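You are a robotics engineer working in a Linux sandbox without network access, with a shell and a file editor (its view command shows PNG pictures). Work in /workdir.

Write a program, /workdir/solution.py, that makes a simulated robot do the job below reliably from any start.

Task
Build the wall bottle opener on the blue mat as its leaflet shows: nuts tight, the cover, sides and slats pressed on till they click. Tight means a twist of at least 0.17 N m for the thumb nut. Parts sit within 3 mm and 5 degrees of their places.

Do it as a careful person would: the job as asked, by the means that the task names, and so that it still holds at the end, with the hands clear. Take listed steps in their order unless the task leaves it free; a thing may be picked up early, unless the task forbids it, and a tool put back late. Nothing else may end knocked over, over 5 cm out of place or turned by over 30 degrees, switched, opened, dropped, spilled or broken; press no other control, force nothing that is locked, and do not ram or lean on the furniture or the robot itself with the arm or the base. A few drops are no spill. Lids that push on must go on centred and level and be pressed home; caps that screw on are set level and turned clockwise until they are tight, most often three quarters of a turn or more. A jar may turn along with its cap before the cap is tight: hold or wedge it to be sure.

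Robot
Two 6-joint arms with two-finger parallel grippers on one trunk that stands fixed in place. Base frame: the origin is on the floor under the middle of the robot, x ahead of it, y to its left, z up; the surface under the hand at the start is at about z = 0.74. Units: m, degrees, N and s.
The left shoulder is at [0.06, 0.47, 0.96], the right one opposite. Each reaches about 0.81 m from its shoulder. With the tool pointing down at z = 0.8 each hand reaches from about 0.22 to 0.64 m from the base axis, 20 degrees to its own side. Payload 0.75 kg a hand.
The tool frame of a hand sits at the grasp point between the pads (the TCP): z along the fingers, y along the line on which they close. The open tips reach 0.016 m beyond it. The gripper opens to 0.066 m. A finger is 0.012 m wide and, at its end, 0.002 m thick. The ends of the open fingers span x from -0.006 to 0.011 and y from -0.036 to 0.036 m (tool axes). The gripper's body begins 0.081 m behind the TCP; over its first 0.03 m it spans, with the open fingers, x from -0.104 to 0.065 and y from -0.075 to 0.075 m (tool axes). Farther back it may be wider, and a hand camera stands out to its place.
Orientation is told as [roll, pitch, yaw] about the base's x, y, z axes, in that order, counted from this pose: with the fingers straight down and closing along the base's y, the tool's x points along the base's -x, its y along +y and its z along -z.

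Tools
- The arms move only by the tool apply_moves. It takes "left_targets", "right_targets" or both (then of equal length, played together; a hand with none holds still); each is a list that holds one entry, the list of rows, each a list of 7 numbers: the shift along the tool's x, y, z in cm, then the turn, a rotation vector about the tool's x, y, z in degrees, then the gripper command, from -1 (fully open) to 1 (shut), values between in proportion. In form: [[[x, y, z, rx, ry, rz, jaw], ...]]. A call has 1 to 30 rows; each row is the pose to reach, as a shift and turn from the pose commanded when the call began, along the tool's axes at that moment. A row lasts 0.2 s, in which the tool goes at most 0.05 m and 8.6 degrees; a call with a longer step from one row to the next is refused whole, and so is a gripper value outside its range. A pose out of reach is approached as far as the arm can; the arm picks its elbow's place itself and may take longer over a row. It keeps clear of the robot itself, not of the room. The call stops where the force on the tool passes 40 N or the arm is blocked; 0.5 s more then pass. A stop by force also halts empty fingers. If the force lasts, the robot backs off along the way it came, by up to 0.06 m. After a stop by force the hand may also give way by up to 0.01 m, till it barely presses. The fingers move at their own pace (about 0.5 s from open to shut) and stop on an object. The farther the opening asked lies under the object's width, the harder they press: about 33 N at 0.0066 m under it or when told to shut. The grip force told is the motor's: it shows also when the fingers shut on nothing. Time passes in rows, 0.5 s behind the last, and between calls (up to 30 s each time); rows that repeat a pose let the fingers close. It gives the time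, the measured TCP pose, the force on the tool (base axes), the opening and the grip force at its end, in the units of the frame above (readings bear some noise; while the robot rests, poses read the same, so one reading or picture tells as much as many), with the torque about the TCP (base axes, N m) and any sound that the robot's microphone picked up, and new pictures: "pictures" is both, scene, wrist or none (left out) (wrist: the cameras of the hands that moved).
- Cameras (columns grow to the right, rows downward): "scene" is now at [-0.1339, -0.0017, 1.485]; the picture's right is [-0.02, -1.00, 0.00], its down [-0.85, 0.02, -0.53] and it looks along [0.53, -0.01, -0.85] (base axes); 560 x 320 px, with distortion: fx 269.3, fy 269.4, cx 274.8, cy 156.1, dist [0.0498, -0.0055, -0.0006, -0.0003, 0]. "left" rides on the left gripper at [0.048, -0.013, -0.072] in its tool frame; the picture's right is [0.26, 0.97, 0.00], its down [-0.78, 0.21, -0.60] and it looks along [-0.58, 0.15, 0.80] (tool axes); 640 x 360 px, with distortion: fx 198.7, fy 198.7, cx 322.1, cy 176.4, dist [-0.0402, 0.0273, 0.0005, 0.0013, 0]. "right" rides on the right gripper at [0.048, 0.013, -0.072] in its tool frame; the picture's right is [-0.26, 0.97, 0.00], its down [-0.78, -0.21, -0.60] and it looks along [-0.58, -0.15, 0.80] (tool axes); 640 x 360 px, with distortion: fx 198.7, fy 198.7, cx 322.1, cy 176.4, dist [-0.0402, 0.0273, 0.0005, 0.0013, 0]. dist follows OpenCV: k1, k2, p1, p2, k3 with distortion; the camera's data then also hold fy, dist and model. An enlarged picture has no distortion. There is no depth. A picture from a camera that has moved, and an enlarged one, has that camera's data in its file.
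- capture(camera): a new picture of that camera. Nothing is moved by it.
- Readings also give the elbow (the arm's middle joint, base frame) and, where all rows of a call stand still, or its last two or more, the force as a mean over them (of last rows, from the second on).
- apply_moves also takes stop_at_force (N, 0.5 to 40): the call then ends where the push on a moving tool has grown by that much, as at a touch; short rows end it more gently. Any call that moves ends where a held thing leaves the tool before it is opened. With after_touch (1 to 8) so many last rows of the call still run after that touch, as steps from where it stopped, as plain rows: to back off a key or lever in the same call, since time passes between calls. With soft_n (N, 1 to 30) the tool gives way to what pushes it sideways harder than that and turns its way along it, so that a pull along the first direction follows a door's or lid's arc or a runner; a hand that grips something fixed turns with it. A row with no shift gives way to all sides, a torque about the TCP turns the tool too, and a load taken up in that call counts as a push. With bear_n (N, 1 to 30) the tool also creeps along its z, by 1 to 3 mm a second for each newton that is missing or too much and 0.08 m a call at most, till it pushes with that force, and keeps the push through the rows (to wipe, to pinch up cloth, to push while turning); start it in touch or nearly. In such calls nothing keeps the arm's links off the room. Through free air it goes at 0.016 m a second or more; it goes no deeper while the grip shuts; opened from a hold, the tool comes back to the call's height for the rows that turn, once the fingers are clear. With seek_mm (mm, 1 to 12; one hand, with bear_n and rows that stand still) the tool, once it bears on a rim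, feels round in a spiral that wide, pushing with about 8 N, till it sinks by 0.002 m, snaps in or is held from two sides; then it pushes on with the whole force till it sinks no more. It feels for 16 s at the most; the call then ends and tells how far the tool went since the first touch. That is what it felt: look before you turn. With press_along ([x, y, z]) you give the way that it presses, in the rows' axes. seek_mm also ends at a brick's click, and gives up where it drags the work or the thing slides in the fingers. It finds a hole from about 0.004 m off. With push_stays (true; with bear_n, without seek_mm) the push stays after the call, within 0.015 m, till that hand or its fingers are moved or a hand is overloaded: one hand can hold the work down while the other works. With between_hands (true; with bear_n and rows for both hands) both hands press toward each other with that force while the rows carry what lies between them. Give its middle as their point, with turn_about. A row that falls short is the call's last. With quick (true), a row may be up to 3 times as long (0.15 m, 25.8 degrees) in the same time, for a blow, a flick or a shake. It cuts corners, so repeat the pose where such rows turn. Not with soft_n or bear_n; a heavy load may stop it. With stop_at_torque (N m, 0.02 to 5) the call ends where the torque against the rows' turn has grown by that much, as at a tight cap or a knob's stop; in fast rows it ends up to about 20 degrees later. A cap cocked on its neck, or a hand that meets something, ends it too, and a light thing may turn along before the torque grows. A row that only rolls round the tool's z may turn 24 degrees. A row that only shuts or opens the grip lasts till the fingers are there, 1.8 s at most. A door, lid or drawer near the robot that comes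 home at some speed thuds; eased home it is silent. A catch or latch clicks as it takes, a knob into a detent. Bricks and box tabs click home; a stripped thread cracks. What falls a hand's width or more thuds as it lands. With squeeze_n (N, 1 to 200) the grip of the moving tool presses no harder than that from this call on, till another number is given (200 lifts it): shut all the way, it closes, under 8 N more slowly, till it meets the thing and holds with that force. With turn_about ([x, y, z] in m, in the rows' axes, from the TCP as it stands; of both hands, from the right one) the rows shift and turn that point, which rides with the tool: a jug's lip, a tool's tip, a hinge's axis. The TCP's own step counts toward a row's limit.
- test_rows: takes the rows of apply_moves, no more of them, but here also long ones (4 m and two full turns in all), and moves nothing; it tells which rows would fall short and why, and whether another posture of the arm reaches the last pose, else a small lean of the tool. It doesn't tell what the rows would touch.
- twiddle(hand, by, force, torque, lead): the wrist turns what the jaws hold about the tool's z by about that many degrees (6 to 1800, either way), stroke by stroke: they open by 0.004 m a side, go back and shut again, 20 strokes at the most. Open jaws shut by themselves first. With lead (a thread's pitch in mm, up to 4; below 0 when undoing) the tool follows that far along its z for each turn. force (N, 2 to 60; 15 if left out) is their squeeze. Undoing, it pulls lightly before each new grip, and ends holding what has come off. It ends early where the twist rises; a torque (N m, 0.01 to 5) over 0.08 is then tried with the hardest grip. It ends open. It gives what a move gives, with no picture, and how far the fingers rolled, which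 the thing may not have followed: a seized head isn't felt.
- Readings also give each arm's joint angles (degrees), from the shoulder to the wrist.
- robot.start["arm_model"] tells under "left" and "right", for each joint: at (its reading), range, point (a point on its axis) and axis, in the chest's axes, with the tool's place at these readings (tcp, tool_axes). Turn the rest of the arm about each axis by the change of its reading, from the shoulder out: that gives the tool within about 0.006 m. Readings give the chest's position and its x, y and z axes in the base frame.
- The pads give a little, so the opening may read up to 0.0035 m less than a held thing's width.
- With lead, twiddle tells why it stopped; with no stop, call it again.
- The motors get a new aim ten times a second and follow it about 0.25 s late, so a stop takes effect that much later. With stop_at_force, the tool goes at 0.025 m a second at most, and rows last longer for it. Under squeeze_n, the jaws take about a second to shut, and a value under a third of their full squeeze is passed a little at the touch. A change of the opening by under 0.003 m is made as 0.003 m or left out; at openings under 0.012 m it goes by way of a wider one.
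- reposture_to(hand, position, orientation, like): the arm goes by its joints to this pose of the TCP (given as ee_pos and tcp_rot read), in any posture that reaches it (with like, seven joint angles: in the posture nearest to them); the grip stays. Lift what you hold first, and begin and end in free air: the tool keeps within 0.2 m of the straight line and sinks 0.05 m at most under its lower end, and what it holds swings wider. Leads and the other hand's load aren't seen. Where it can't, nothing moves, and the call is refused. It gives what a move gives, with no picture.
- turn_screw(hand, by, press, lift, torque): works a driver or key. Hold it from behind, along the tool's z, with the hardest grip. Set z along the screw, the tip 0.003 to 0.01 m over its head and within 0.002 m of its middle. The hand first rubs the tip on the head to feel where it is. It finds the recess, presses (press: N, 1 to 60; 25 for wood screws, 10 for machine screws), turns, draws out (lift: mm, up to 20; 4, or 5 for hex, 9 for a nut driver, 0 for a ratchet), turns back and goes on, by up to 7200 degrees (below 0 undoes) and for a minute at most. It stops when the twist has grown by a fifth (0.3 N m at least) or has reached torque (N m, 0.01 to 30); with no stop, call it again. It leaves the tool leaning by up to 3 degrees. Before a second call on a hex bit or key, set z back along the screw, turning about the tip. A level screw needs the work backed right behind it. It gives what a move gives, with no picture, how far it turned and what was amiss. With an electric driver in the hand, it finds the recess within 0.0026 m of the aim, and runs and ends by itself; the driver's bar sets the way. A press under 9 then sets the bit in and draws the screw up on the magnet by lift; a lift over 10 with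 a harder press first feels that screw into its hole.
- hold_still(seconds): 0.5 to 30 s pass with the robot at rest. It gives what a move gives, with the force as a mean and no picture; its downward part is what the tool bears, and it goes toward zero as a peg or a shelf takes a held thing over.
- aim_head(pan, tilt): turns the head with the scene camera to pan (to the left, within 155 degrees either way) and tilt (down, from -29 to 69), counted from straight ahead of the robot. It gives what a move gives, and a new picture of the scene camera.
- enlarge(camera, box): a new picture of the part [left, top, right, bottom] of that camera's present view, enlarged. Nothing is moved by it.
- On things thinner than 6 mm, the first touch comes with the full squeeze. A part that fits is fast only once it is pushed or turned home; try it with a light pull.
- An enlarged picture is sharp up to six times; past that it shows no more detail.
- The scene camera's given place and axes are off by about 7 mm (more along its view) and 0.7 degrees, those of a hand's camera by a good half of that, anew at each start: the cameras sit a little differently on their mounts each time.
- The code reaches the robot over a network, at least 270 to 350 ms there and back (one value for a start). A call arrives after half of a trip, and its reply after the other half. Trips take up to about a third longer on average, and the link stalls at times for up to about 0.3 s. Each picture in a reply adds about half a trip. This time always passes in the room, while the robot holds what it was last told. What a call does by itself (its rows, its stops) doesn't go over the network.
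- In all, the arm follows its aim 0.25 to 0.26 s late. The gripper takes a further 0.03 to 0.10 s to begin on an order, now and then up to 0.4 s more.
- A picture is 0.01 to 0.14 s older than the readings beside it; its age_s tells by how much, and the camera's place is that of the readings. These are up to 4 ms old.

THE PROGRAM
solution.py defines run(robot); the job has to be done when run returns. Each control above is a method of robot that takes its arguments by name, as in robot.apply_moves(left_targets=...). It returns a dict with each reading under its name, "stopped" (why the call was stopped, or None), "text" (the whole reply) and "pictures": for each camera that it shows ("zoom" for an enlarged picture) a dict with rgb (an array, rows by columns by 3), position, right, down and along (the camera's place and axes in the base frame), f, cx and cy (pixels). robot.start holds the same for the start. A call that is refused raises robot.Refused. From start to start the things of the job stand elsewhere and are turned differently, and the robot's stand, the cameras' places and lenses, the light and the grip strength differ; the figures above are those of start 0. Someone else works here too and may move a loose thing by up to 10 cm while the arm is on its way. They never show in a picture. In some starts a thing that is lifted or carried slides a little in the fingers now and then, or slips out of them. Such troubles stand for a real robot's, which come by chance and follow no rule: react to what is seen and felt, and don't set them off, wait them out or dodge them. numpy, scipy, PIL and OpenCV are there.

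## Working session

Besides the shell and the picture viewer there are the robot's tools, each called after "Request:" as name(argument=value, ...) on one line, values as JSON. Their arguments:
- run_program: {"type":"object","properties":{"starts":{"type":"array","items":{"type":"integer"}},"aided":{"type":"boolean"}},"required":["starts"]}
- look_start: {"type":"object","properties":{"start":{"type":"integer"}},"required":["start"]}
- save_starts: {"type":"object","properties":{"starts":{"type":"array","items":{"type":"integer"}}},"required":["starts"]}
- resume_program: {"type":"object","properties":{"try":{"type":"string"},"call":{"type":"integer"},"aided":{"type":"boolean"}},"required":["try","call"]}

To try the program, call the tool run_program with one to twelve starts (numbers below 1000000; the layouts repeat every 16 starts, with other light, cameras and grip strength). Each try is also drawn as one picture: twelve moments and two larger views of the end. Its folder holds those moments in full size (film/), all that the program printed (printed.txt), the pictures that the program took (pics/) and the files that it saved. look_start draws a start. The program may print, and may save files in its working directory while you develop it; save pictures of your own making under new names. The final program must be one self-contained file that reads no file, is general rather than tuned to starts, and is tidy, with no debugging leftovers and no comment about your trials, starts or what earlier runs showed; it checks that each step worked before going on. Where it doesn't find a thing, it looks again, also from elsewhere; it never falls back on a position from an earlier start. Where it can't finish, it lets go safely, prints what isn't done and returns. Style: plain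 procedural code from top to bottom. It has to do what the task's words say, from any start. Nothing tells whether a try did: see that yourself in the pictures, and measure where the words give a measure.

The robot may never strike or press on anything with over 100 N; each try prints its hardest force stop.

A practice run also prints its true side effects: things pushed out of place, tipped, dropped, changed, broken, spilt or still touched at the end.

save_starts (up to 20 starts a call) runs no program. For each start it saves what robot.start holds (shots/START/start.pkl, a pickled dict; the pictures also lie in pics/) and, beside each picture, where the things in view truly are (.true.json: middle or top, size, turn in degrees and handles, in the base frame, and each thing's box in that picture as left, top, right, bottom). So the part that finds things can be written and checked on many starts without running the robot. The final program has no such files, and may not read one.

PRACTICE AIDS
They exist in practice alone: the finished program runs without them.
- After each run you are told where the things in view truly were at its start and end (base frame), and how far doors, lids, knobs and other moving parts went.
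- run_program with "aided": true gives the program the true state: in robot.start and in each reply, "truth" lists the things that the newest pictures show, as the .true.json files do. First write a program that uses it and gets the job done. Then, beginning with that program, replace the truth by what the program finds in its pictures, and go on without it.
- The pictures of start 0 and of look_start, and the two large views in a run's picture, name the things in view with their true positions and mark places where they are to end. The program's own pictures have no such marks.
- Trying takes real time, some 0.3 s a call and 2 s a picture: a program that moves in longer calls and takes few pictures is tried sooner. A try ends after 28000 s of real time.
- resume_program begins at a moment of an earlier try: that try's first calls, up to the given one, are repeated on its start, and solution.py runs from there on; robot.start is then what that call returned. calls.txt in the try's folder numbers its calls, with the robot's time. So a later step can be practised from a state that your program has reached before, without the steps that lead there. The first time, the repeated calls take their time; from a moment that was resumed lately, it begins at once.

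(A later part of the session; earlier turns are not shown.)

```bash
cd /workdir; cat src/e_plan.py src/f_look.py
```

```text
# ---------------------------------------------------------------- planning grasps and ways

# Boxes round the right gripper's body in the tool's frame; the left one is its mirror image.
GRIPPER_BOXES = [(-28, 28, -75, 75, -112, -83), (-104, -28, -25, 25, -130, -83), (-28, 28, -32, 32, -200, -112),
                 (36, 60, 1, 25, -92, -68), (28, 64, -8, 32, -104, -84)]
ARM_RADIUS = 0.04
LEANS = np.arange(-35, 66, 5) * DEG
TURNS = range(0, 360, 10)
# Grasps of each part: places of the fingertips' middle (mm), turns of the closing line (degrees)
# and the width between the fingers (mm).
GRASPS = {
    'plinth': ([(x, 0, z) for x in range(-54, 55, 9) for z in (4, 7)], (0, 180), 52),
    'opener': ([(x, 0, z) for x in range(-48, 49, 8) for z in (2, 4.5)], (0, 180), 42),
    'nut': ([(0, 0, 12)], TURNS, 23.6),
    'slug': ([(0, 0, 12)], TURNS, 20),
    'cover': ([(0, 0, 11)], TURNS, 36),
    'bottom': ([(x, 0, 30) for x in range(-24, 25, 8)], (0, 180), 8),
    'side': ([(x, 0, 34) for x in range(-36, 37, 9)], (0, 180), 12),
    'slat': ([(0, y, z) for y in range(-30, 31, 10) for z in (3, 7)], (90, 270), 34),
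}
# How far over its place a part is let go where the fingers can't follow it all the way.
DROP = {'plinth': 0.005, 'opener': 0.007, 'slug': 0.004}
HOVER = 0.035
STROKE_OPENING = 0.034
# Grasps by which the board is dragged: a point on it, turns of the closing line and the width there.
HANDLES = {'inner stud': ((-0.045, 0, 0.033), TURNS, 0.0056), 'outer stud': ((-0.135, 0, 0.033), TURNS, 0.0056),
           'plinth': ((-0.1, 0, 0.028), (0, 180), 0.052), 'bottom': ((0.147, 0, 0.033), (90, 270), 0.008)}
# How far from the board's middle the mat's friction acts.
FRICTION_RADIUS = 0.15
# The cost above which a move isn't tried, and the cost of one more move.
COST_LIMIT, DETOUR = 14.0, 2.5


def things(job, *but):
    """Everything that stands on the table and whose place is known."""
    bodies = [job['bench'], job['surroundings'], job['board'], *[part for part in job['parts'] if part['state'] != 'held']]
    return [body for body in bodies if not any(body is other for other in but)]


def assembly(job):
    return [job['board'], *[part for part in job['parts'] if part['state'] == 'set']]


def surface_points(low, high, gap):
    axes = [np.linspace(a, b, int((b - a) / gap) + 2) for a, b in zip(low, high)]
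    points = np.stack(np.meshgrid(*axes), -1).reshape(-1, 3)
    return points[((points == low) | (points == high)).any(1)]


def gripper_points(hand, opening):
    """Points on the fingers and on the gripper's body, in the tool's frame."""
    tip, root = np.array(FINGER_HULLS[0]).reshape(2, 4, 3)
    rings = [tip + share * (root - tip) for share in np.linspace(0, 1, 9) ** 1.5]
    finger = np.vstack([*rings, *[(ring[:2] + ring[2:]) / 2 for ring in rings], FINGER_HULLS[1]]) * MM + (0, opening / 2, 0)
    body = np.vstack([surface_points(box[0::2], box[1::2], 25) for box in GRIPPER_BOXES]) * MM
    return np.vstack([finger, finger * (1, -1, 1)]), body * (1, -1 if hand == 'left' else 1, 1)


def placed(frames, points):
    return points @ np.swapaxes(frames[..., :3, :3], -1, -2) + frames[..., None, :3, 3]


def clearance(arm, grips, opening, obstacles, load=None):
    """The room left round the fingers, and round the rest of the arm, at each of these poses."""
    fingers, body = gripper_points(arm['hand'], opening)
    if load is not None:
        fingers = np.vstack([fingers, load])
    elbow = arm_at(arm['hand'], joints_for(arm, grips))[1]
    wrist = grips[:, :3, 3] - HAND * grips[:, :3, 2]
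    forearm = wrist[:, None] + np.linspace(0, 1, 10)[:, None] * (elbow - wrist)[:, None]
    rest = np.minimum(distance(placed(grips, body), obstacles, 0.03).min(1), distance(forearm, obstacles).min(1) - ARM_RADIUS)
    return distance(placed(grips, fingers), obstacles, 0.03).min(1), rest


def hand_pose(point, turn, lean):
    """The tool's pose with its fingertips round a point. A lean above zero lowers the camera."""
    axes = about(2, turn) @ DOWN @ about(1, -lean)
    return pose(axes, point - axes @ TIP)


def reach_costs(arm, grips):
    margin = np.minimum(*[joint_margin(joints_for(arm, raised(grips, height))) for height in (0, HOVER)])
    body = grips[..., :3, 3] - 0.087 * grips[..., :3, 2]
    off_trunk = (body[..., 0] > 0.262) | (body[..., 2] > 0.9)
    return np.where((margin > 0) & off_trunk, 5 * np.exp(-np.abs(margin) / (5 * DEG)), np.inf)


def room_costs(arm, grips, opening, obstacles):
    fingers, rest = clearance(arm, np.vstack([grips, raised(grips, HOVER)]), opening, obstacles)
    room = np.minimum(fingers, rest / 2 - 0.001).reshape(2, -1).min(0)
    return np.where(room > 0, 5 * np.exp(-np.abs(room) / 0.002), np.inf)


def lean_cost(lean):
    return ((lean / DEG - 20) / 25) ** 2


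def cheapest(arm, awkward, stages, limit):
    """The best row of poses, with one pose out of each stage's row: its cost and those poses.

    A stage is an array of rows of poses, the fingers' opening and the obstacles. Room is checked only
    for the leaders.
    """
    costs = [reach_costs(arm, stage[0]) for stage in stages]
    checked = [cost == np.inf for cost in costs]
    while True:
        total = awkward + sum(cost.min(1) for cost in costs)
        leaders = np.argsort(total)[:6]
        if total[leaders[0]] >= limit:
            return np.inf, None
        picks = [(leaders[0], cost[leaders[0]].argmin()) for cost in costs]
        if all(done[pick] for done, pick in zip(checked, picks)):
            return total[leaders[0]], [stage[0][pick] for stage, pick in zip(stages, picks)]
        for (poses, opening, obstacles), cost, done in zip(stages, costs, checked):
            todo = np.zeros(cost.shape, bool)
            todo[leaders[:, None], np.argsort(cost[leaders], kind='stable')[:, :3]] = True
            todo &= ~done
            if todo.any():
                cost[todo] += room_costs(arm, poses[todo], opening, obstacles)
                done |= todo


def open_for(width):
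    return min(FULL_OPENING, width + 0.014)


def plan_transfer(job, part, goal, obstacles, drop=0.0, limit=COST_LIMIT):
    """The cheapest way for one hand to take a part to a goal among these obstacles; or None."""
    kind, best = part['kind'], None
    points, turns, width = GRASPS[kind]
    ends = np.array([goal @ flat(0, 0, 0, turn * DEG) for turn in range(0, 360, 360 if kind in ROUND else SYMMETRY[kind])])
    rows = list(itertools.product(points, [turns] if kind in ROUND else [[turn] for turn in turns], LEANS))
    grasps = np.array([hand_pose(np.array(point) * MM, np.array(row) * DEG, lean) for point, row, lean in rows])
    awkward = np.array([lean_cost(lean) + (np.hypot(*point[:2]) / 28) ** 2 + 0.5 * (point[2] - points[0][2]) for point, _, lean in rows])
    awkward += job['chance'].uniform(0, min(job['failures'], 3), len(awkward))
    stages = [(part['pose'] @ grasps, open_for(width * MM), things(job, part)),
              (raised(ends @ grasps, drop), width * MM + 0.008, obstacles)]
    for arm in job['arms']:
        cost, poses = cheapest(arm, awkward, stages, limit)
        if poses is not None:
            grasp, limit = invert(part['pose']) @ poses[0], cost
            best = {'cost': cost, 'arm': arm, 'part': part, 'grasp': grasp, 'width': width * MM,
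                    'goal': raised(poses[1], -drop) @ invert(grasp)}
    return best


def handles(job):
    """Where the fingers can hold the board as far as it is built."""
    kinds = [body['kind'] for body in assembly(job)]
    return [HANDLES[kind] for kind in ('plinth', 'bottom') if kind in kinds] or [HANDLES['inner stud'], HANDLES['outer stud']]


def dragged(job, point, shift):
    """The board's pose after one of its points was dragged along the table by this shift."""
    frame, step = job['board']['pose'], np.r_[shift[:2], 0] / 4
    for _ in range(4):
        lever = frame[:3, :3] @ (point[0], point[1], 0)
        turn = np.cross(lever, step) / (FRICTION_RADIUS ** 2 + lever @ lever)
        frame = twisted(frame, np.r_[step, turn], frame[:3, 3] + lever)
    return frame


def with_board_at(job, frame):
    """The job as it will be with the board at this pose."""
    change, built = frame @ invert(job['board']['pose']), [id(body) for body in assembly(job)]
    parts = [dict(part, pose=change @ part['pose']) if id(part) in built else part for part in job['parts']]
    return dict(job, board=dict(job['board'], pose=frame), parts=parts)


def has_room(job, goal):
    """Whether the board can slide to this pose: on the mat for the most part, and clear of the tray and the loose parts."""
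    board = job['board']
    corners = carry(invert(job['bench']['pose']) @ goal, board['shape']['corners'][:8])
    loose = [carry(part['pose'], surface_points(*part['shape']['solids'][0][1:], 0.01)) for part in job['parts'] if part['state'] == 'loose']
    way = [dict(board, pose=frame) for frame in between(board['pose'], goal, 0.01)]
    return (np.abs(corners[:, :2]) < (0.091, 0.232)).all() and not (loose and distance(np.vstack(loose), way).min() < 0.004)


def plan_slide(job, handle, goal, limit=COST_LIMIT):
    """The cheapest way to drag the board to this pose by a handle; or None."""
    (point, turns, width), board, best = handle, job['board'], None
    rows = list(itertools.product(turns, LEANS))
    grasps = np.array([[hand_pose(np.array(point), turn * DEG, lean)] for turn, lean in rows])
    stages = [(frame @ grasps, open_for(width), things(with_board_at(job, frame))) for frame in (board['pose'], goal)]
    for arm in job['arms']:
        cost, poses = cheapest(arm, np.array([lean_cost(lean) for _, lean in rows]), stages, limit)
        if poses is not None:
            grasp, limit = invert(board['pose']) @ poses[0], cost
            best = {'move': 'slide', 'cost': cost, 'arm': arm, 'part': board, 'grasp': grasp, 'width': width, 'goal': goal}
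    return best


def plan_centring(job):
    """The slide that brings the board nearest to lying straight on the mat's middle; None if none helps much."""
    board, corners = job['board'], job['board']['shape']['corners'][:8]
    across = invert(job['bench']['pose']) @ board['pose']
    centred = job['bench']['pose'] @ flat(0, 0, 0.002, np.sign(across[1, 0]) * np.pi / 2)

    def astray(frame):
        return np.sqrt(((carry(frame, corners) - carry(centred, corners)) ** 2).sum(1).mean())
    best, least = None, astray(board['pose']) - 0.004
    for handle, share in itertools.product(handles(job), (1, 0.5)):
        point = np.array(handle[0])
        goal = dragged(job, point, share * (carry(centred, point) - carry(board['pose'], point)))
        plan = astray(goal) < least and has_room(job, goal) and plan_slide(job, handle, goal, COST_LIMIT / 2)
        if plan:
            best, least = plan, astray(goal)
    return best


def rests(job, part):
    """Free places where the part can be put down."""
    if part['kind'] in ROUND:
        spots = [('board', flat(u, 0, 0.02)) for u in (0.06, 0.085, 0.11)]
        spots += [('bench', flat(x, -0.232, 0)) for x in np.arange(-0.24, 0.05, 0.04)]
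        spots += [('bench', flat(x, y, 0.004)) for x in (-0.22, -0.13) for y in (-0.1, 0.08, 0.145)]
    elif part['kind'] in SLOTTED:
        spots = [('bench', flat(x, 0, RACK_TOP - SLOT_DEPTH, np.pi / 2)) for x in (-0.222, -0.172, -0.122)]
    else:
        yaws = np.array({'slat': [0], 'plinth': [90], 'opener': [90, -90]}[part['kind']]) * DEG
        spots = [('bench', flat(x, 0.145, 0.012, yaw)) for x in (-0.22, -0.175, -0.13) for yaw in yaws]
        spots += [('bench', flat(-0.175, y, 0.012, yaw + np.pi / 2)) for y in (-0.175, -0.14, -0.105) for yaw in yaws]
    others = [body for body in things(job, part) if body['kind'] in GRASPS]
    points = surface_points(part['shape']['corners'].min(0), part['shape']['corners'].max(0), 0.01)
    frames = [job[body]['pose'] @ spot for body, spot in spots]
    return [frame for frame in frames if distance(carry(frame, points), others).min() > 0.012]


def plan_fit(job, part, place, limit):
    """The next move that brings a part to its place: straight there, or first to a rest from where a
    hand can do that better. None if there is none within the limit."""
    goal, drop = job['board']['pose'] @ place, DROP.get(part['kind'], 0)
    without = dict(job, parts=[other for other in job['parts'] if other is not part])
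    best = plan_transfer(job, part, goal, things(without), drop, limit)
    if best is not None:
        best, limit = dict(best, move='fit'), best['cost']
    for rest in rests(job, part) if limit > DETOUR else []:
        then = plan_transfer(without, dict(part, pose=rest), goal, things(without), drop, limit - DETOUR)
        plan = then and plan_transfer(job, part, rest, things(without), 0, 2 * (limit - DETOUR - then['cost']))
        if plan is not None:
            limit = DETOUR + then['cost'] + plan['cost'] / 2
            best = dict(plan, move='rest', cost=limit)
    return best


def plan_step(job, kind, place):
    """The next move toward this step; or None. Where the place is hard to reach, it slides the board.

    Of two nuts the harder one is fetched first, while there is more room round it.
    """
    parts = [part for part in job['parts'] if part['kind'] == kind and part['state'] == 'loose']
    plans = sorted(filter(None, (plan_fit(job, part, place, COST_LIMIT) for part in parts)), key=lambda plan: plan['cost'])
    if kind == 'nut' and plans and not job['failures']:
        return next((plan for plan in plans if plan['part'].get('came from') is not None), plans[-1])
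    best, limit = (plans[0], plans[0]['cost']) if plans else (None, COST_LIMIT)
    shifts = itertools.product((-0.04, -0.033, -0.026, -0.018, -0.01, 0), (0, -0.02, 0.02, -0.04, 0.04, -0.06, 0.06))
    for shift, handle, part in itertools.product(sorted(shifts, key=size)[1:], handles(job), parts):
        extra, goal = 1.6 * DETOUR + size(shift) / 0.03, dragged(job, handle[0], np.array(shift))
        plan = limit > extra and has_room(job, goal) and plan_slide(job, handle, goal, 4 * (limit - extra))
        then = plan and plan_fit(with_board_at(job, goal), part, place, limit - extra - plan['cost'] / 4)
        if then:
            best, limit = plan, extra + then['cost'] + plan['cost'] / 4
    return best


def plan_rest(job, arm):
    """The free place at which the hand can best put down what it holds; or None."""
    part = arm['held']
    turns = np.arange(0, 360, SYMMETRY[part['kind']]) * DEG
    grips = np.array([rest @ flat(0, 0, 0, turns) @ invert(part['grip']) for rest in [part['came from'], *rests(job, part)]])
    poses = cheapest(arm, np.zeros(len(grips)), [(grips, part['width'] + 0.008, things(job))], 3 * COST_LIMIT)[1]
    return poses and poses[0] @ part['grip']


def plan_touch(job, point):
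    """The arm and the pose with which shut fingertips come best to this point; or None."""
    leans = LEANS[np.abs(LEANS) < 36 * DEG]
    grips = np.array([hand_pose(point, np.array(TURNS) * DEG, lean) for lean in leans])
    plans = [(*cheapest(arm, (leans / (15 * DEG)) ** 2, [(grips, 0, things(job))], COST_LIMIT), arm) for arm in job['arms']]
    _, poses, arm = min(plans, key=lambda plan: plan[0])
    return poses and (arm, poses[0])


def nut_centre(job, nut):
    return carry(job['board']['pose'] @ nut['place'], UP * 0.016)


def plan_stroke(job, nut):
    """The arm, the turns and the lean of a long and easy clockwise stroke round a nut on its stud; or None."""
    turns, best, limit = -np.array(TURNS) * DEG, None, COST_LIMIT
    for arm, lean in itertools.product(job['arms'], LEANS[LEANS > 0]):
        grips = hand_pose(nut_centre(job, nut), turns, lean)
        costs = reach_costs(arm, grips) + lean_cost(lean)
        some = costs < limit
        if some.any():
            costs[some] += room_costs(arm, grips[some], STROKE_OPENING, things(job, nut))
        joints = joints_for(arm, grips)
        costs[np.abs(joints - np.roll(joints, 1, axis=0)).max(1) > 40 * DEG] = np.inf
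        for first, span in itertools.product(range(len(grips)), (3, 6, 9, 12, 15)):
            cost = costs[(first + np.arange(span + 1)) % len(grips)].max() + 30 / span
            if cost < limit:
                best, limit = (arm, turns[first] - np.arange(0, 10 * span + 1, 7.5) * DEG, lean), cost
    return best


def plan_way(arm, goal, obstacles):
    """Joint readings that lead to the goal's clear of everything, with the arm raised as far as needed; or None."""
    start = arm['joints']
    load = None if arm['held'] is None else carry(arm['held']['grip'], arm['held']['shape']['corners'])
    best = (-0.006, None)
    for lift, fold in itertools.product((0, 4, 8, 13, 20, 28), (0, 12, 30)):
        up = np.array([0, -lift - fold, fold, 0, 0, 0]) * DEG
        corners, path = [start, start + up, goal + up, goal], [start]
        for first, last in zip(corners, corners[1:]):
            twist = difference(*arm_at(arm['hand'], np.array([first, last]))[0])
            count = int(np.ceil(max(size(twist[:3]) / 0.025, np.abs(last - first).max() / (5 * DEG))))
            path += list(np.linspace(first, last, count + 1)[1:])
        path = np.array(path)
        if joint_margin(path).min() < min(0, joint_margin(path[[0, -1]]).min()) - 1e-6:
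            continue
        grips = true_tool(arm, path, arm['error']) @ arm['fingers']
        room = np.minimum(*clearance(arm, grips, arm['opening'], obstacles, load))
        needed = [0.8 * room[end] + 0.15 * np.linalg.norm(grips[:, :3, 3] - grips[end, :3, 3], axis=1) for end in (0, -1)]
        spare = (room - np.minimum(0.022, np.minimum(*needed))).min()
        if spare > best[0] and len(path) > 1 and room[1:].min() > 0:
            best = (spare, path[1:])
        if best[0] >= 0:
            break
    return best[1]


# ---------------------------------------------------------------- looking

GOOD_MATCH = 0.5


def enlarged(robot, camera, box):
    return picture_of(robot.enlarge(camera=camera, box=[int(round(side)) for side in box])['pictures']['zoom'])


def overview(job, area):
    """A sharp picture of the scene camera that shows these points."""
    robot = job['robot']
    wide = picture_of(robot.capture(camera='scene')['pictures']['scene'])
    limit = np.array(wide['image'].shape[1::-1])
    pixels = np.clip(project(wide, area)[0], 0, limit)
    tile = limit // 4
    low, high = np.minimum(pixels.min(0), limit - tile), np.maximum(pixels.max(0) - tile, 0)
    counts = np.ceil(np.maximum(high - low, 0) / (tile - 4)).astype(int) + 1
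    starts = itertools.product(*[np.linspace(a, b, count).round() for a, b, count in zip(low, high, counts)])
    picture = joined([enlarged(robot, 'scene', (*start, *(start + tile))) for start in starts])
    picture['pose'] = job['scene fix'] @ picture['pose']
    return picture


def hand_pictures(arm, points=None):
    """A picture of the hand's camera, and an enlarged one round the points, at their likely true poses."""
    robot, hand = arm['robot'], arm['hand']
    pictures = [picture_of(robot.capture(camera=hand)['pictures'][hand])]
    age_errors(arm)

    def correct(picture):
        arm['joints'] = joints_at(hand, picture['pose'] @ invert(arm['mount']))
        picture['pose'] = true_tool(arm, arm['joints'], arm['error']) @ arm['mount']
    correct(pictures[0])
    if points is not None:
        limit = np.array(pictures[0]['image'].shape[1::-1])
        pixels = project(pictures[0], points)[0]
        span = limit * np.clip(((np.ptp(pixels, axis=0) + 24) / limit).max(), 0.25, 0.55)
        start = np.clip((pixels.min(0) + pixels.max(0) - span) / 2, 0, limit - span)
        pictures.append(enlarged(robot, hand, (*start, *(start + span))))
        correct(pictures[1])
    return pictures


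def fingers_of(arm):
    return {'kind': 'fingers', 'shape': finger_shape(arm['gap'] + 0.002 * (arm['held'] is not None)), 'pose': grip_pose(arm)}


def measure_fingers(arm):
    """Finds where the fingers truly are before the hand's camera."""
    twists = spread(0.005, 0.005, 0.004, 0.004)
    for opening in (0.034, 0.014):
        set_opening(arm, opening)
        pictures = hand_pictures(arm, carry(grip_pose(arm), np.array([(-0.01, -0.03, 0.02), (0.015, 0.03, -0.025)])))
        for picture in pictures:
            picture['pose'] = arm['mount']
        fingers = dict(fingers_of(arm), pose=arm['fingers'])
        group = mover([fingers], twists, arm['mount'][:3, 3])
        rough_fit(pictures[0], [fingers], [], group)
        fine_fit(pictures[:1], [fingers], [], [group])
        fine_fit(pictures, [fingers], [], [group])
        arm['fingers'], twists = fingers['pose'], twists @ np.linalg.cholesky(group['doubt']) * 2


def grip_doubt(arm, scale):
    """How a part can sit askew between the fingers: mostly along their faces."""
    axes = grip_pose(arm)[:3, :3]
    sizes = np.array([scale, 0.3 * MM, scale, 0.7 * DEG, scale / MM * 1.5 * DEG, 0.7 * DEG])
    return np.kron(np.eye(2), axes) * sizes


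def sits_well(body):
    return body['seen'] < 25 or body['match'] > GOOD_MATCH


def fit_grip(picture, arm, fingers, screens):
    """Finds the held part anew, however far it has turned between the fingers."""
    tip, trials = carry(fingers['pose'], TIP), []
    for angle in np.arange(-24, 25, 8) * DEG:
        trial = dict(arm['held'], pose=twisted(arm['held']['pose'], np.r_[0, 0, 0, fingers['pose'][:3, 1] * angle], tip))
        group = mover([trial], grip_doubt(arm, 0.004), tip)
        rough_fit(picture, [trial], screens, group)
        fine_fit([picture], [trial], screens, [group])
        trials.append((trial['match'] - 0.2 * abs(angle), trial['pose']))
    arm['held']['pose'] = max(trials, key=lambda trial: trial[0])[1]


def fit_view(job, arm, pictures, fingers, still, target, leeway, first):
    """Fits the camera, the board, the loose things and the held part to the pictures of a hand's camera.

    A rough search comes first: for the camera by all that stands still, for the board apart from that, or for neither.
    """
    wide, held, screens = pictures[0], arm['held'], [fingers, job['surroundings']]
    carried, built = [] if held is None else [held], assembly(job)
    loose = [body for body in still if body.get('state') == 'loose']
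    slopes = error_slopes(arm)
    camera = mover([*pictures, fingers, *carried], np.linalg.cholesky(slopes @ arm['doubt'] @ slopes.T),
                   true_tool(arm, arm['joints'], arm['error'])[:3, 3])
    stir = 0.003 * leeway if job['board']['stirred'] else 0.0008 * leeway ** 1.5
    groups = [camera, mover(built, spread(stir, 0.0002, 0.05 * DEG, 6 * stir))]
    if first == 'together':
        rough_fit(wide, still, screens + carried, camera)
    if first == 'apart':
        rough_fit(wide, [job['bench'], *loose], screens + carried + built, camera)
        rough_fit(wide, built, screens + carried + loose, groups[1])
    for body in loose:
        if body is target:
            groups.append(mover([body], leeway * spread(0.003, 0.0005, body['askew'], 1.5 * DEG), middle_of(body)))
            rough_fit(wide, [body], screens + [other for other in still if other is not body], groups[-1])
        else:
            groups.append(mover([body], spread(0.0015, 0.0004, 0, 0.7 * DEG)))
    if target is not None and target.get('state') == 'set':
        groups.append(mover([target], spread(0.0004, target['lift'] / 2 + 0.001, DEG, 0.3 * DEG), middle_of(target)))
        if target['lift']:
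            rough_fit(wide, [target], screens + [other for other in still if other is not target], groups[-1])
    for body in carried:
        if leeway > 1 and first == 'together':
            fit_grip(wide, arm, fingers, screens)
        groups.append(mover([body], grip_doubt(arm, 0.002), carry(fingers['pose'], TIP)))
        rough_fit(wide, [body], screens, groups[-1])
    fine_fit(pictures[:1], still + carried, screens, groups)
    return fine_fit(pictures, still + carried, screens, groups, FINER)[0], slopes, camera


def look(job, arm, target=None, close=True):
    """Takes pictures with the hand's camera and brings all that is known up to them.

    What doesn't fit stays as it was. Returns the wide picture if the board, the held part and the
    target all fit; else None.
    """
    held = arm['held']
    if held is not None:
        held['pose'] = grip_pose(arm) @ held['grip']
    wanted = [body for body in (held, target) if body is not None]
    points = carry(wanted[0]['pose'], wanted[0]['shape']['corners']) if wanted and close else None
    if close and held is not None:
        points = np.vstack([points, points - UP * 0.02])
    pictures = hand_pictures(arm, points)
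    wide, fingers = pictures[0], fingers_of(arm)
    if held is not None:
        held['pose'] = fingers['pose'] @ held['grip']
    still = [body for body in things(job, job['surroundings'])
             if body['shape']['radius'] > 0.1 or in_frame(wide, *project(wide, middle_of(body)), -40)]
    members = [*pictures, fingers, *things(job), *wanted]
    for body in members:
        body.update(seen=0, match=0)
    before, fits = [dict(body) for body in members], []
    for leeway, first in ((1, 'together'), (1, 'neither'), (1, 'apart'), (3, 'together'), (3, 'apart')):
        match, slopes, camera = fit_view(job, arm, pictures, fingers, still, target, leeway, first)
        sound = match > GOOD_MATCH and (sits_well(job['board']) or match > 0.65 and job['board']['match'] > 0.3)
        good = sound and all(body['seen'] >= 25 and sits_well(body) for body in wanted)
        fits.append((good, sound, match - 0.01 * leeway, slopes, camera, [dict(body) for body in members]))
        for body, old in zip(members, before):
            body['pose'] = old['pose']
        if good and match > 0.72 and sits_well(job['board']):
            break
    good, sound, match, slopes, camera, fitted = max(fits, key=lambda fit: fit[:3])
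    for body, new in zip(members, fitted):
        body.update(seen=new['seen'], match=new['match'])
    job['debug'] = (pictures, [body for body in things(job, job['surroundings'])], fitted, members, match, camera, len(fits), good)
    if not sound:
        return None
    learn_errors(arm, slopes, camera)
    for body, new in zip(members, fitted):
        if 'image' in body or body.get('state') != 'loose' and body is not held or sits_well(body):
            body['pose'] = new['pose']
    job['board']['stirred'] &= job['board']['seen'] < 25
    if held is not None and sits_well(held):
        held['grip'] = invert(fingers['pose']) @ held['pose']
    return wide if good else None
```

```bash
cd /workdir; cat src/g_skills.py
```

```text
# ---------------------------------------------------------------- getting about and keeping track

HOMES = {'left': pose(DOWN, (0.25, 0.42, 1.05)), 'right': pose(DOWN, (0.25, -0.42, 1.05))}
KINDS = ('side', 'side', 'bottom', 'plinth', 'opener', 'slat', 'slat', 'cover', 'nut', 'nut', 'slug')
# Views for a hand's camera: the fingertips' place from the mat's middle, turn and lean. These are the
# left hand's; the right hand's are their mirror images.
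FIRST_VIEWS = [((-0.14, 0.1, 0.17), 0, 0), ((-0.12, 0.08, 0.1), -50, 25), ((-0.1, 0.05, 0.09), -100, 30)]
MORE_VIEWS = [((-0.2, 0.05, 0.13), -90, 25), ((-0.03, 0.12, 0.12), 0, 30), ((-0.04, 0.16, 0.14), 40, 30), ((-0.2, 0.16, 0.15), 20, 0)]


def travel_to(job, arm, joints):
    path = plan_way(arm, joints, things(job))
    if path is None and joint_margin(joints_for(arm, raised(grip_pose(arm), 0.03))) > 0:
        move(arm, raised(grip_pose(arm), 0.03))
        path = plan_way(arm, joints, things(job))
    return path is not None and not follow(arm, path)['stopped']


def go_home(job, arm):
    home = joints_at(arm['hand'], HOMES[arm['hand']])
    return np.abs(arm['joints'] - home).max() < 4 * DEG or travel_to(job, arm, home)


def travel(job, arm, goal):
    """Takes the fingers to a pose in free air, after the other arm has made room."""
    return all(go_home(job, other) for other in job['arms'] if other is not arm) and travel_to(job, arm, joints_for(arm, goal))


def go_to_view(job, arm, view):
    """Takes the hand to a view, or as near to it as the arm reaches with ease."""
    (x, y, z), turn, lean = view
    side = 1 if arm['hand'] == 'left' else -1
    for back, aside in ((0, 0), (0.02, 0.04), (0.04, 0.08), (0.06, 0.12), (0.08, 0.16)):
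        goal = hand_pose(carry(job['bench']['pose'], np.array([x - back, (y + aside) * side, z])), turn * side * DEG, lean * DEG)
        if reach_costs(arm, goal) + room_costs(arm, goal[None], FULL_OPENING, things(job))[0] < 3:
            return travel(job, arm, goal)
    return False


def missing(job):
    kinds = list(KINDS)
    for part in job['parts']:
        kinds.remove(part['kind'])
    return kinds


def find_missing(job, picture, screens=(), fallen=False):
    """Looks for each part whose place isn't known; for one that may have fallen, also on its side."""
    for kind in missing(job):
        angles = (0, *TIPPED.get(kind, ())) if fallen else (0,)
        found = [search(job, picture, kind, [*things(job), *screens], angle) for angle in angles]
        part = max(filter(None, found), key=lambda body: body['merit'] + 0.08 * (body['pose'][2, 2] > 0.9), default=None)
        if part is not None:
            job['parts'].append(dict(part, state='loose', askew=(3 if fallen else 0.1) * DEG))


def look_round(job, views, fallen=False):
    """Looks for the missing parts with the hands' cameras."""
    for arm, view in itertools.product(job['arms'], views):
        if missing(job) and go_to_view(job, arm, view):
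            picture = look(job, arm)
            if picture is not None:
                find_missing(job, picture, [fingers_of(arm)], fallen)


def stands_there(job, picture, part):
    trial = dict(part)
    fine_fit([picture], [trial], things(job, part), [mover([trial], spread(0.002, 0.0005, 0, DEG))])
    return trial['seen'] <= 12 or merit_of(job, picture, trial, things(job, part)) > 0.3


def survey(job, lost=None):
    """Checks from above that all is where it was, and finds anew what isn't, first of all the lost part."""
    job['parts'] = [part for part in job['parts'] if part is not lost]
    for arm in job['arms']:
        go_home(job, arm)
    picture = overview(job, carry(job['bench']['pose'], grid(*AREA, 0.04).reshape(-1, 3)))
    board, built = job['board'], assembly(job)
    fits, before = [], [body['pose'] for body in built]
    for leeway in (0.004, 0.015, 0.05):
        group = mover(built, spread(leeway, 0, 0, 4 * leeway))
        rough_fit(picture, built, things(job, *built), group)
        fits.append((fine_fit([picture], built, things(job, *built), [group])[0] - leeway, [body['pose'] for body in built]))
        for body, frame in zip(built, before):
            body['pose'] = frame
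    match, poses = max(fits, key=lambda fit: fit[0])
    for body, frame in zip(built, poses if match > 0.4 else before):
        body['pose'] = frame
    board['stirred'] = True
    job['parts'] = [part for part in job['parts'] if part['state'] != 'loose' or stands_there(job, picture, part)]
    find_missing(job, picture, fallen=True)
    look_round(job, FIRST_VIEWS + MORE_VIEWS, fallen=True)


def get_ready(job):
    """Finds the board and the parts, and lets each arm learn its errors. Returns whether the board was found."""
    for arm in job['arms']:
        reposture(arm, joints_at(arm['hand'], HOMES[arm['hand']]))
    for pan, tilt in ((3, 50), (-6, 56), (10, 44)):
        job['robot'].aim_head(pan=pan, tilt=tilt)
        picture = overview(job, np.array([(x, y, TABLE) for x in (0.23, 0.74) for y in (-0.34, 0.44)]))
        given = picture['pose']
        if find_bench(job, picture):
            break
    else:
        return False
    job['scene fix'] = picture['pose'] @ invert(given)
    job['board'].update(stirred=False, start=job['board']['pose'])
    find_missing(job, picture)
    for arm, view in itertools.product(job['arms'], FIRST_VIEWS):
        if go_to_view(job, arm, view):
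            if np.array_equal(arm['fingers'], np.eye(4)):
                measure_fingers(arm)
            picture = look(job, arm)
            if picture is not None:
                find_missing(job, picture, [fingers_of(arm)])
    look_round(job, MORE_VIEWS)
    return True


# ---------------------------------------------------------------- picking up and putting down

def squared(grip, kind):
    """The part's pose in the tool's frame once the fingers have squared it and drawn it to their middle."""
    axes = grip[:3, :3]
    faces = np.cross(axes[:, 2], np.cross((0, 1, 0), axes[:, 2])) if kind in ROUND else axes[:, np.abs(axes[1]).argmax()]
    turn = rotation(np.cross(faces * np.sign(faces[1]), (0, 1, 0)))
    grip = pose(turn, TIP - turn @ TIP) @ grip
    return pose(place=(0, -grip[1, 3], 0)) @ grip


def holds(arm, width):
    return width - 0.0045 < arm['gap'] < width + 0.002


def let_go(arm):
    """Opens the fingers and lifts them clear."""
    set_opening(arm, min(FULL_OPENING, arm['gap'] + 0.01))
    arm['held'] = None
    move(arm, raised(grip_pose(arm), HOVER))


def take_hold(job, plan):
    """Looks at a thing from close by, and shuts the fingers on it. Returns whether they hold it."""
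    arm, body = plan['arm'], plan['part']
    arm['opening'] = open_for(plan['width'])
    if not travel(job, arm, raised(body['pose'] @ plan['grasp'], HOVER)):
        return False
    if look(job, arm, body, body is not job['board']) is None:
        job['sought in vain'].append((body['kind'], middle_of(body)))
        return False
    goal = body['pose'] @ plan['grasp']
    for _ in range(3):
        move(arm, raised(goal, 0.012))
        move(arm, goal, 0.003)
        off = difference(goal, grip_pose(arm))
        if size(off[:2]) < 0.0025 and abs(off[2]) < 0.002:
            break
    if size(off[:3]) < 0.005:
        set_opening(arm, 0)
        if holds(arm, plan['width']):
            return True
        set_opening(arm, open_for(plan['width']))
    move(arm, raised(goal, HOVER))
    return False


def pick_up(job, plan):
    arm, part = plan['arm'], plan['part']
    if not take_hold(job, plan):
        return False
    part.update(state='held', grip=squared(invert(grip_pose(arm)) @ part['pose'], part['kind']), width=plan['width'])
    part['came from'] = part['pose']
    arm.update(held=part, clicked=False)
    move(arm, raised(grip_pose(arm), HOVER))
    return holds(arm, plan['width'])


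def carry_to(job, arm, goal):
    """Carries the held part to this pose. Returns whether it is still held, and seen well there."""
    part = arm['held']
    return (travel(job, arm, goal @ invert(part['grip'])) and holds(arm, part['width'])
            and any(look(job, arm) is not None for _ in range(2)))


def put_down(job, arm, rest):
    """Sets the held part down at a free place. Returns whether it is seen there afterwards."""
    part = arm['held']
    if not carry_to(job, arm, raised(rest, HOVER)):
        return False
    move(arm, raised(rest, 0.01) @ invert(part['grip']))
    move(arm, rest @ invert(part['grip']), 0.002)
    if (grip_pose(arm) @ part['grip'])[2, 3] > rest[2, 3] + 0.0015:
        bear(arm, rest @ invert(part['grip']), 2)
    part.update(state='loose', pose=rest, askew=0.5 * DEG)
    let_go(arm)
    return look(job, arm, part) is not None


def free_hand(job, arm):
    """Empties a hand: at a free place if it can, else just over what is under it. Returns whether the part's place is known."""
    part = arm['held']
    if holds(arm, part['width']):
        rest = plan_rest(job, arm)
        if rest is not None and put_down(job, arm, rest):
            return True
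    if arm['held'] is not None and holds(arm, part['width']):
        points = np.vstack([carry(part['grip'], part['shape']['corners']), *gripper_points(arm['hand'], arm['gap'])])
        way = flat(0, 0, 0) - np.arange(0, 0.2, 0.002)[:, None, None] * np.outer((0, 0, 1, 0), (0, 0, 0, 1))
        room = distance(placed(way @ grip_pose(arm), points), things(job)).min(1)
        move(arm, way[np.argmax(room < 0.003)] @ grip_pose(arm))
    if arm['held'] is not None:
        part['state'] = 'loose'
        let_go(arm)
    return False


def slide_board(job, plan):
    """Drags the board by a handle, with a pull that grows while it lags. Returns whether it is then seen near its goal."""
    arm, board = plan['arm'], job['board']
    if not take_hold(job, plan):
        return False
    grasp = invert(board['pose']) @ grip_pose(arm)
    way = np.array(between(board['pose'], plan['goal'], 0.001, 0.2 * DEG)) @ grasp
    tips, pull, reached = placed(way, TIP[None])[:, 0, :2], np.zeros(2), 0
    for _ in range(14 + len(way) // 4):
        ahead = min(reached + 7, len(way) - 1)
        stopped = bear(arm, way[ahead], 3, 3, pull)['stopped']
        tip = carry(grip_pose(arm), TIP)[:2]
        pull, reached = pull + 280 * (tips[ahead] - tip), np.linalg.norm(tips - tip, axis=1).argmin()
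        job['log']('pull', pull, reached, len(way), (tips[ahead] - tip) * 1e3)
        if stopped or size(tips[-1] - tip) < 0.0015 or size(pull) > 24 or not holds(arm, plan['width']):
            break
    ease(arm)
    frame = grip_pose(arm) @ invert(grasp)
    frame = flat(*frame[:2, 3], board['pose'][2, 3], yaw_of(frame))
    for body in assembly(job)[::-1]:
        body['pose'] = frame @ invert(board['pose']) @ body['pose']
    board['stirred'] = True
    let_go(arm)
    return look(job, arm, board, False) is not None and size(difference(board['pose'], plan['goal'])[:2]) < 0.012


def ease(arm):
    """Takes the load off an arm that is in touch."""
    return follow(arm, np.linspace(arm['target'], arm['joints'], 4)[1:], free=False)


# ---------------------------------------------------------------- fitting the parts

# The height over its place at which a part meets its studs, ring, groove or pegs.
ENTRY = {'plinth': 0.029, 'opener': 0.019, 'nut': 0.014, 'slug': 0.008, 'cover': 0.008, 'bottom': 0.008, 'side': 0.0093, 'slat': 0.009}
CLICKING = ('cover', 'side', 'slat')
HALF_TONGUE = {'bottom': 0.036, 'side': 0.03}
# Where a fingertip can press on a part (mm).
TOPS = {'plinth': ((-25, 0, 10), (25, 0, 10)), 'opener': ((-34, 0, 5), (34, 0, 5)), 'slug': ((0, 0, 20),),
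        'cover': ((0, 0, 26),), 'bottom': ((0, 0, 49),), 'side': ((0, 0, 52),), 'slat': ((0, 0, 10), (0, -30, 10), (0, 30, 10))}
TOUCH = 4
# The height over its place at which a nut meets the thread, and the twist at which a stroke ends.
THREAD, TIGHTENING = 0.006, 0.22


def held_at(job, part, offset):
    """The fingers' pose at which the held part has this pose in the frame of its place."""
    return job['board']['pose'] @ part['place'] @ offset @ invert(part['grip'])


def held_offset(job, arm):
    return invert(job['board']['pose'] @ arm['held']['place']) @ grip_pose(arm) @ arm['held']['grip']


def outward(part):
    """Which way along its y a panel's place faces away from the board's middle."""
    return np.sign(part['place'][:2, 1] @ part['place'][:2, 3])


def approach(job, arm):
    """Brings the held part over its place, after a look from where it doesn't hide that place."""
    part, board = arm['held'], job['board']
    over = flat(0, 0.004 * outward(part), 0.05) if part['kind'] == 'side' else flat(0, 0, max(0.03, ENTRY[part['kind']] + 0.014))
    over = part['place'] @ over
    ahead = -(over @ invert(part['grip']))[:3, 0] * (1, 1, 0)
    aside = pose(place=0.03 * ahead / size(ahead)) @ over
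    if part['kind'] in ('plinth', 'opener') and reach_costs(arm, board['pose'] @ aside @ invert(part['grip'])) < 3:
        if not carry_to(job, arm, board['pose'] @ aside):
            return False
    elif not carry_to(job, arm, board['pose'] @ over):
        return False
    move(arm, board['pose'] @ over @ invert(part['grip']))
    return True


def feel_for(job, arm, spots, point=np.zeros(3), tilt=np.eye(3)):
    """Leads a point of the held part over these spots of its mouth, in light touch, till it sinks in."""
    part = arm['held']
    entry, trim = ENTRY[part['kind']], np.zeros(2)

    def with_point_at(spot, height):
        return held_at(job, part, pose(tilt, np.r_[spot, height] + point - tilt @ point))
    move(arm, with_point_at(spots[0], entry + 0.007))
    if look(job, arm) is None:
        return False
    move(arm, with_point_at(spots[0], entry), 0.002)
    job['board']['stirred'] = True
    for spot in spots:
        for _ in range(3):
            bear(arm, with_point_at(spot + trim, entry), TOUCH, 3)
            place = carry(held_offset(job, arm), point) - point
            if place[2] < entry - 0.0025:
                return True
            miss = spot - place[:2]
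            if size(miss) < 0.0008:
                break
            trim = np.clip(trim + np.clip(0.7 * miss, -0.0012, 0.0012), -0.004, 0.004)
    return False


def catch_thread(job, arm):
    """Turns the held nut back and then clockwise under a light push, as far as the arm has room, so that its thread takes."""
    turns = np.arange(-10, 11) * 6 * DEG
    grips = held_at(job, arm['held'], flat(0, 0, THREAD + 0.001, turns))
    barred = turns[reach_costs(arm, grips) + room_costs(arm, grips, STROKE_OPENING, things(job)) > 7]
    last, first = max(barred[barred < 0], default=-np.inf), min(barred[barred > 0], default=np.inf)
    arc = grips[(turns > last) & (turns < min(first, max(last, turns[0]) + 64 * DEG))]
    for grip in [*arc[-1:], *arc[::-2], arc[0]]:
        bear(arm, grip, TOUCH, 4)


def lower_onto(job, arm):
    """Puts the held part over its studs, ring or pegs and lowers it. Returns whether it went in."""
    part = arm['held']
    turns = np.arange(12) * 1.15
    spots = np.vstack([(0, 0), np.linspace(0.0012, 0.003, 12)[:, None] * np.column_stack([np.cos(turns), np.sin(turns)])])
    if not feel_for(job, arm, spots):
        return False
    drop, height = DROP.get(part['kind'], 0), held_offset(job, arm)[2, 3]
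    if part['kind'] == 'nut':
        bear(arm, held_at(job, part, flat(0, 0, THREAD + 0.001)), TOUCH)
    else:
        for level in np.append(np.arange(height, drop + 0.005, -0.006), min(height, drop + 0.003)):
            bear(arm, held_at(job, part, flat(0, 0, level)), 2.5)
    sunk = ENTRY['nut'] - 0.003 if part['kind'] == 'nut' else min(drop + 0.005, ENTRY[part['kind']] - 0.0015)
    return look(job, arm) is not None and held_offset(job, arm)[2, 3] < sunk


def hook_into(job, arm):
    """Puts one end of the held panel into its groove, draws it up to the groove's end and levels it.

    Returns whether both ends went in.
    """
    part = arm['held']
    end = 1 if carry(invert(part['grip']), TIP)[0] > 0 else -1
    corners = np.outer((end, -end), (HALF_TONGUE[part['kind']], 0, 0))
    spots = np.array([(-3 * end, y * outward(part)) for y in (2, 0.8, 0, -0.8, -1.5, 0, 1.5, 2.5, 0, -2.5)]) * MM
    if not feel_for(job, arm, spots, corners[0], about(1, 4.5 * DEG * end)):
        return False
    for _ in range(3):
        if look(job, arm) is None:
            return False
        low, high = carry(held_offset(job, arm), corners) - corners
        if max(low[2], high[2]) < ENTRY[part['kind']] - 0.0015:
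            return True
        if low[2] > ENTRY[part['kind']] - 0.0015:
            return False
        job['board']['stirred'] = True
        slope = np.arcsin((high[2] - low[2]) / size(corners[0] * 2))
        for share in (1, 1, 0.6, 0.2, -0.3):
            tilt = about(1, share * slope * end)
            spot = np.array([0.0025 * end, 0, ENTRY[part['kind']] - 0.003])
            bear(arm, held_at(job, part, pose(tilt, spot + corners[0] - tilt @ corners[0])), TOUCH - 1, 3)
    return False


def push_down(arm, goal, forces=(8, 13, 18, 23, 28, 32)):
    """Pushes down ever harder till something clicks, and eases off."""
    for force in forces:
        if arm['clicked'] or bear(arm, goal, force, 5)['stopped']:
            break
    ease(arm)


def press_on(job, part, top):
    """Presses a part home with the shut fingertips. Returns the arm that did; or None."""
    point = np.array(top) * MM + UP * 0.009
    plan = plan_touch(job, carry(part['pose'], point))
    if plan is None:
        return None
    arm, goal = plan
    touch = invert(part['pose']) @ goal
    arm.update(opening=0, clicked=False)
    if not travel(job, arm, raised(goal, HOVER)):
        return None
    look(job, arm)
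    move(arm, raised(part['pose'] @ touch, 0.01))
    move(arm, part['pose'] @ touch, 0.002)
    push_down(arm, raised(part['pose'] @ touch, -0.005), *[] if part['kind'] in CLICKING else [(3, 7)])
    move(arm, raised(part['pose'] @ touch, HOVER))
    set_opening(arm, STROKE_OPENING)
    return arm


def screw_stroke(job, arm, nut, turns, lean):
    """Turns the nut by one stroke and goes back open. Returns whether it was held, and whether the twist ended the stroke."""
    grips = hand_pose(nut_centre(job, nut), turns, lean)
    move(arm, grips[0])
    set_opening(arm, 0)
    held, path = holds(arm, GRASPS['nut'][2] * MM), joints_for(arm, grips)
    arm['target'] = arm['joints']
    stopped = held and 'torque' in str(follow(arm, path[1:], free=False, stop_at_torque=TIGHTENING)['stopped'])
    set_opening(arm, STROKE_OPENING)
    back = path[np.abs(path - arm['joints']).sum(1).argmin()::-2]
    follow(arm, np.vstack([back[1:], path[0]]), quick=True)
    return held, stopped


def screw_tight(job, nut):
    """Turns a nut down its stud, till the twist has ended two strokes or the fingers have long been sliding
    round it. Returns whether it got so far and the nut is seen down."""
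    stroke = plan_stroke(job, nut)
    if stroke is None:
        return False
    arm, turns, lean = stroke
    arm['opening'] = STROKE_OPENING
    if not travel(job, arm, raised(hand_pose(nut_centre(job, nut), turns[0], lean), HOVER)):
        return False
    height, stops, misses, turned_down = height_over_place(job, arm, nut, THREAD), 0, 0, 0
    for count in range(1, int(4500 * DEG / np.ptp(turns))):
        held, stopped = screw_stroke(job, arm, nut, turns, lean)
        if stopped or not held or count % 3 == 0:
            height = height_over_place(job, arm, nut, THREAD)
        down = height is not None and height < 0.0015
        stops, misses = stops + (stopped and down), misses + (not held or stopped and not down)
        turned_down += np.ptp(turns) * (held and down)
        tight = stops == 2 or turned_down > 1000 * DEG
        job['log']('stroke', count, held, stopped, height)
        if tight or misses == 4:
            break
    move(arm, raised(grip_pose(arm), HOVER))
    return tight and in_place(job, arm, nut)


def height_over_place(job, arm, part, lift=0.0):
    """Looks how far the highest end of a part that was let go stands over its place; None if it isn't seen there."""
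    place = job['board']['pose'] @ part['place']
    part.update(state='set', lift=lift, pose=raised(place, lift / 2))
    job['board']['stirred'] = True
    seen = look(job, arm, part) is not None
    place, corners = job['board']['pose'] @ part['place'], part['shape']['corners']
    off, part['pose'] = carry(part['pose'], corners) - carry(place, corners), place
    job['log']('over place', off.max(0) * 1e3, off.min(0) * 1e3)
    return off[:, 2].max() if seen else None


def in_place(job, arm, part, lift=0.0):
    """Looks, if need be from farther up too, whether a part sits at its place or up to the lift over it."""
    height = height_over_place(job, arm, part, lift + 0.002)
    if height is None and joint_margin(joints_for(arm, raised(grip_pose(arm), 0.025))) > 0:
        move(arm, raised(grip_pose(arm), 0.025))
        height = height_over_place(job, arm, part, lift + 0.002)
    return height is not None and height < 0.0023 + lift


def fit_part(job, arm):
    """Fits the held part. Returns whether it has clicked home or is seen at its place afterwards."""
    part = arm['held']
    kind = part['kind']
    for _ in range(3):
        if not approach(job, arm):
            return False
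        if hook_into(job, arm) if kind in SLOTTED else lower_onto(job, arm):
            break
        ease(arm)
        move(arm, raised(grip_pose(arm), 0.02))
    else:
        return False
    if kind == 'nut':
        catch_thread(job, arm)
    push_down(arm, raised(grip_pose(arm), -0.003), *[] if kind in CLICKING else [()])
    let_go(arm)
    if kind == 'nut':
        return in_place(job, arm, part, THREAD + 0.002)
    for top in TOPS[kind] * 2:
        seen = in_place(job, arm, part)
        if arm['clicked'] if kind in CLICKING else seen:
            return True
        arm = press_on(job, part, top) or arm
    return in_place(job, arm, part)
```

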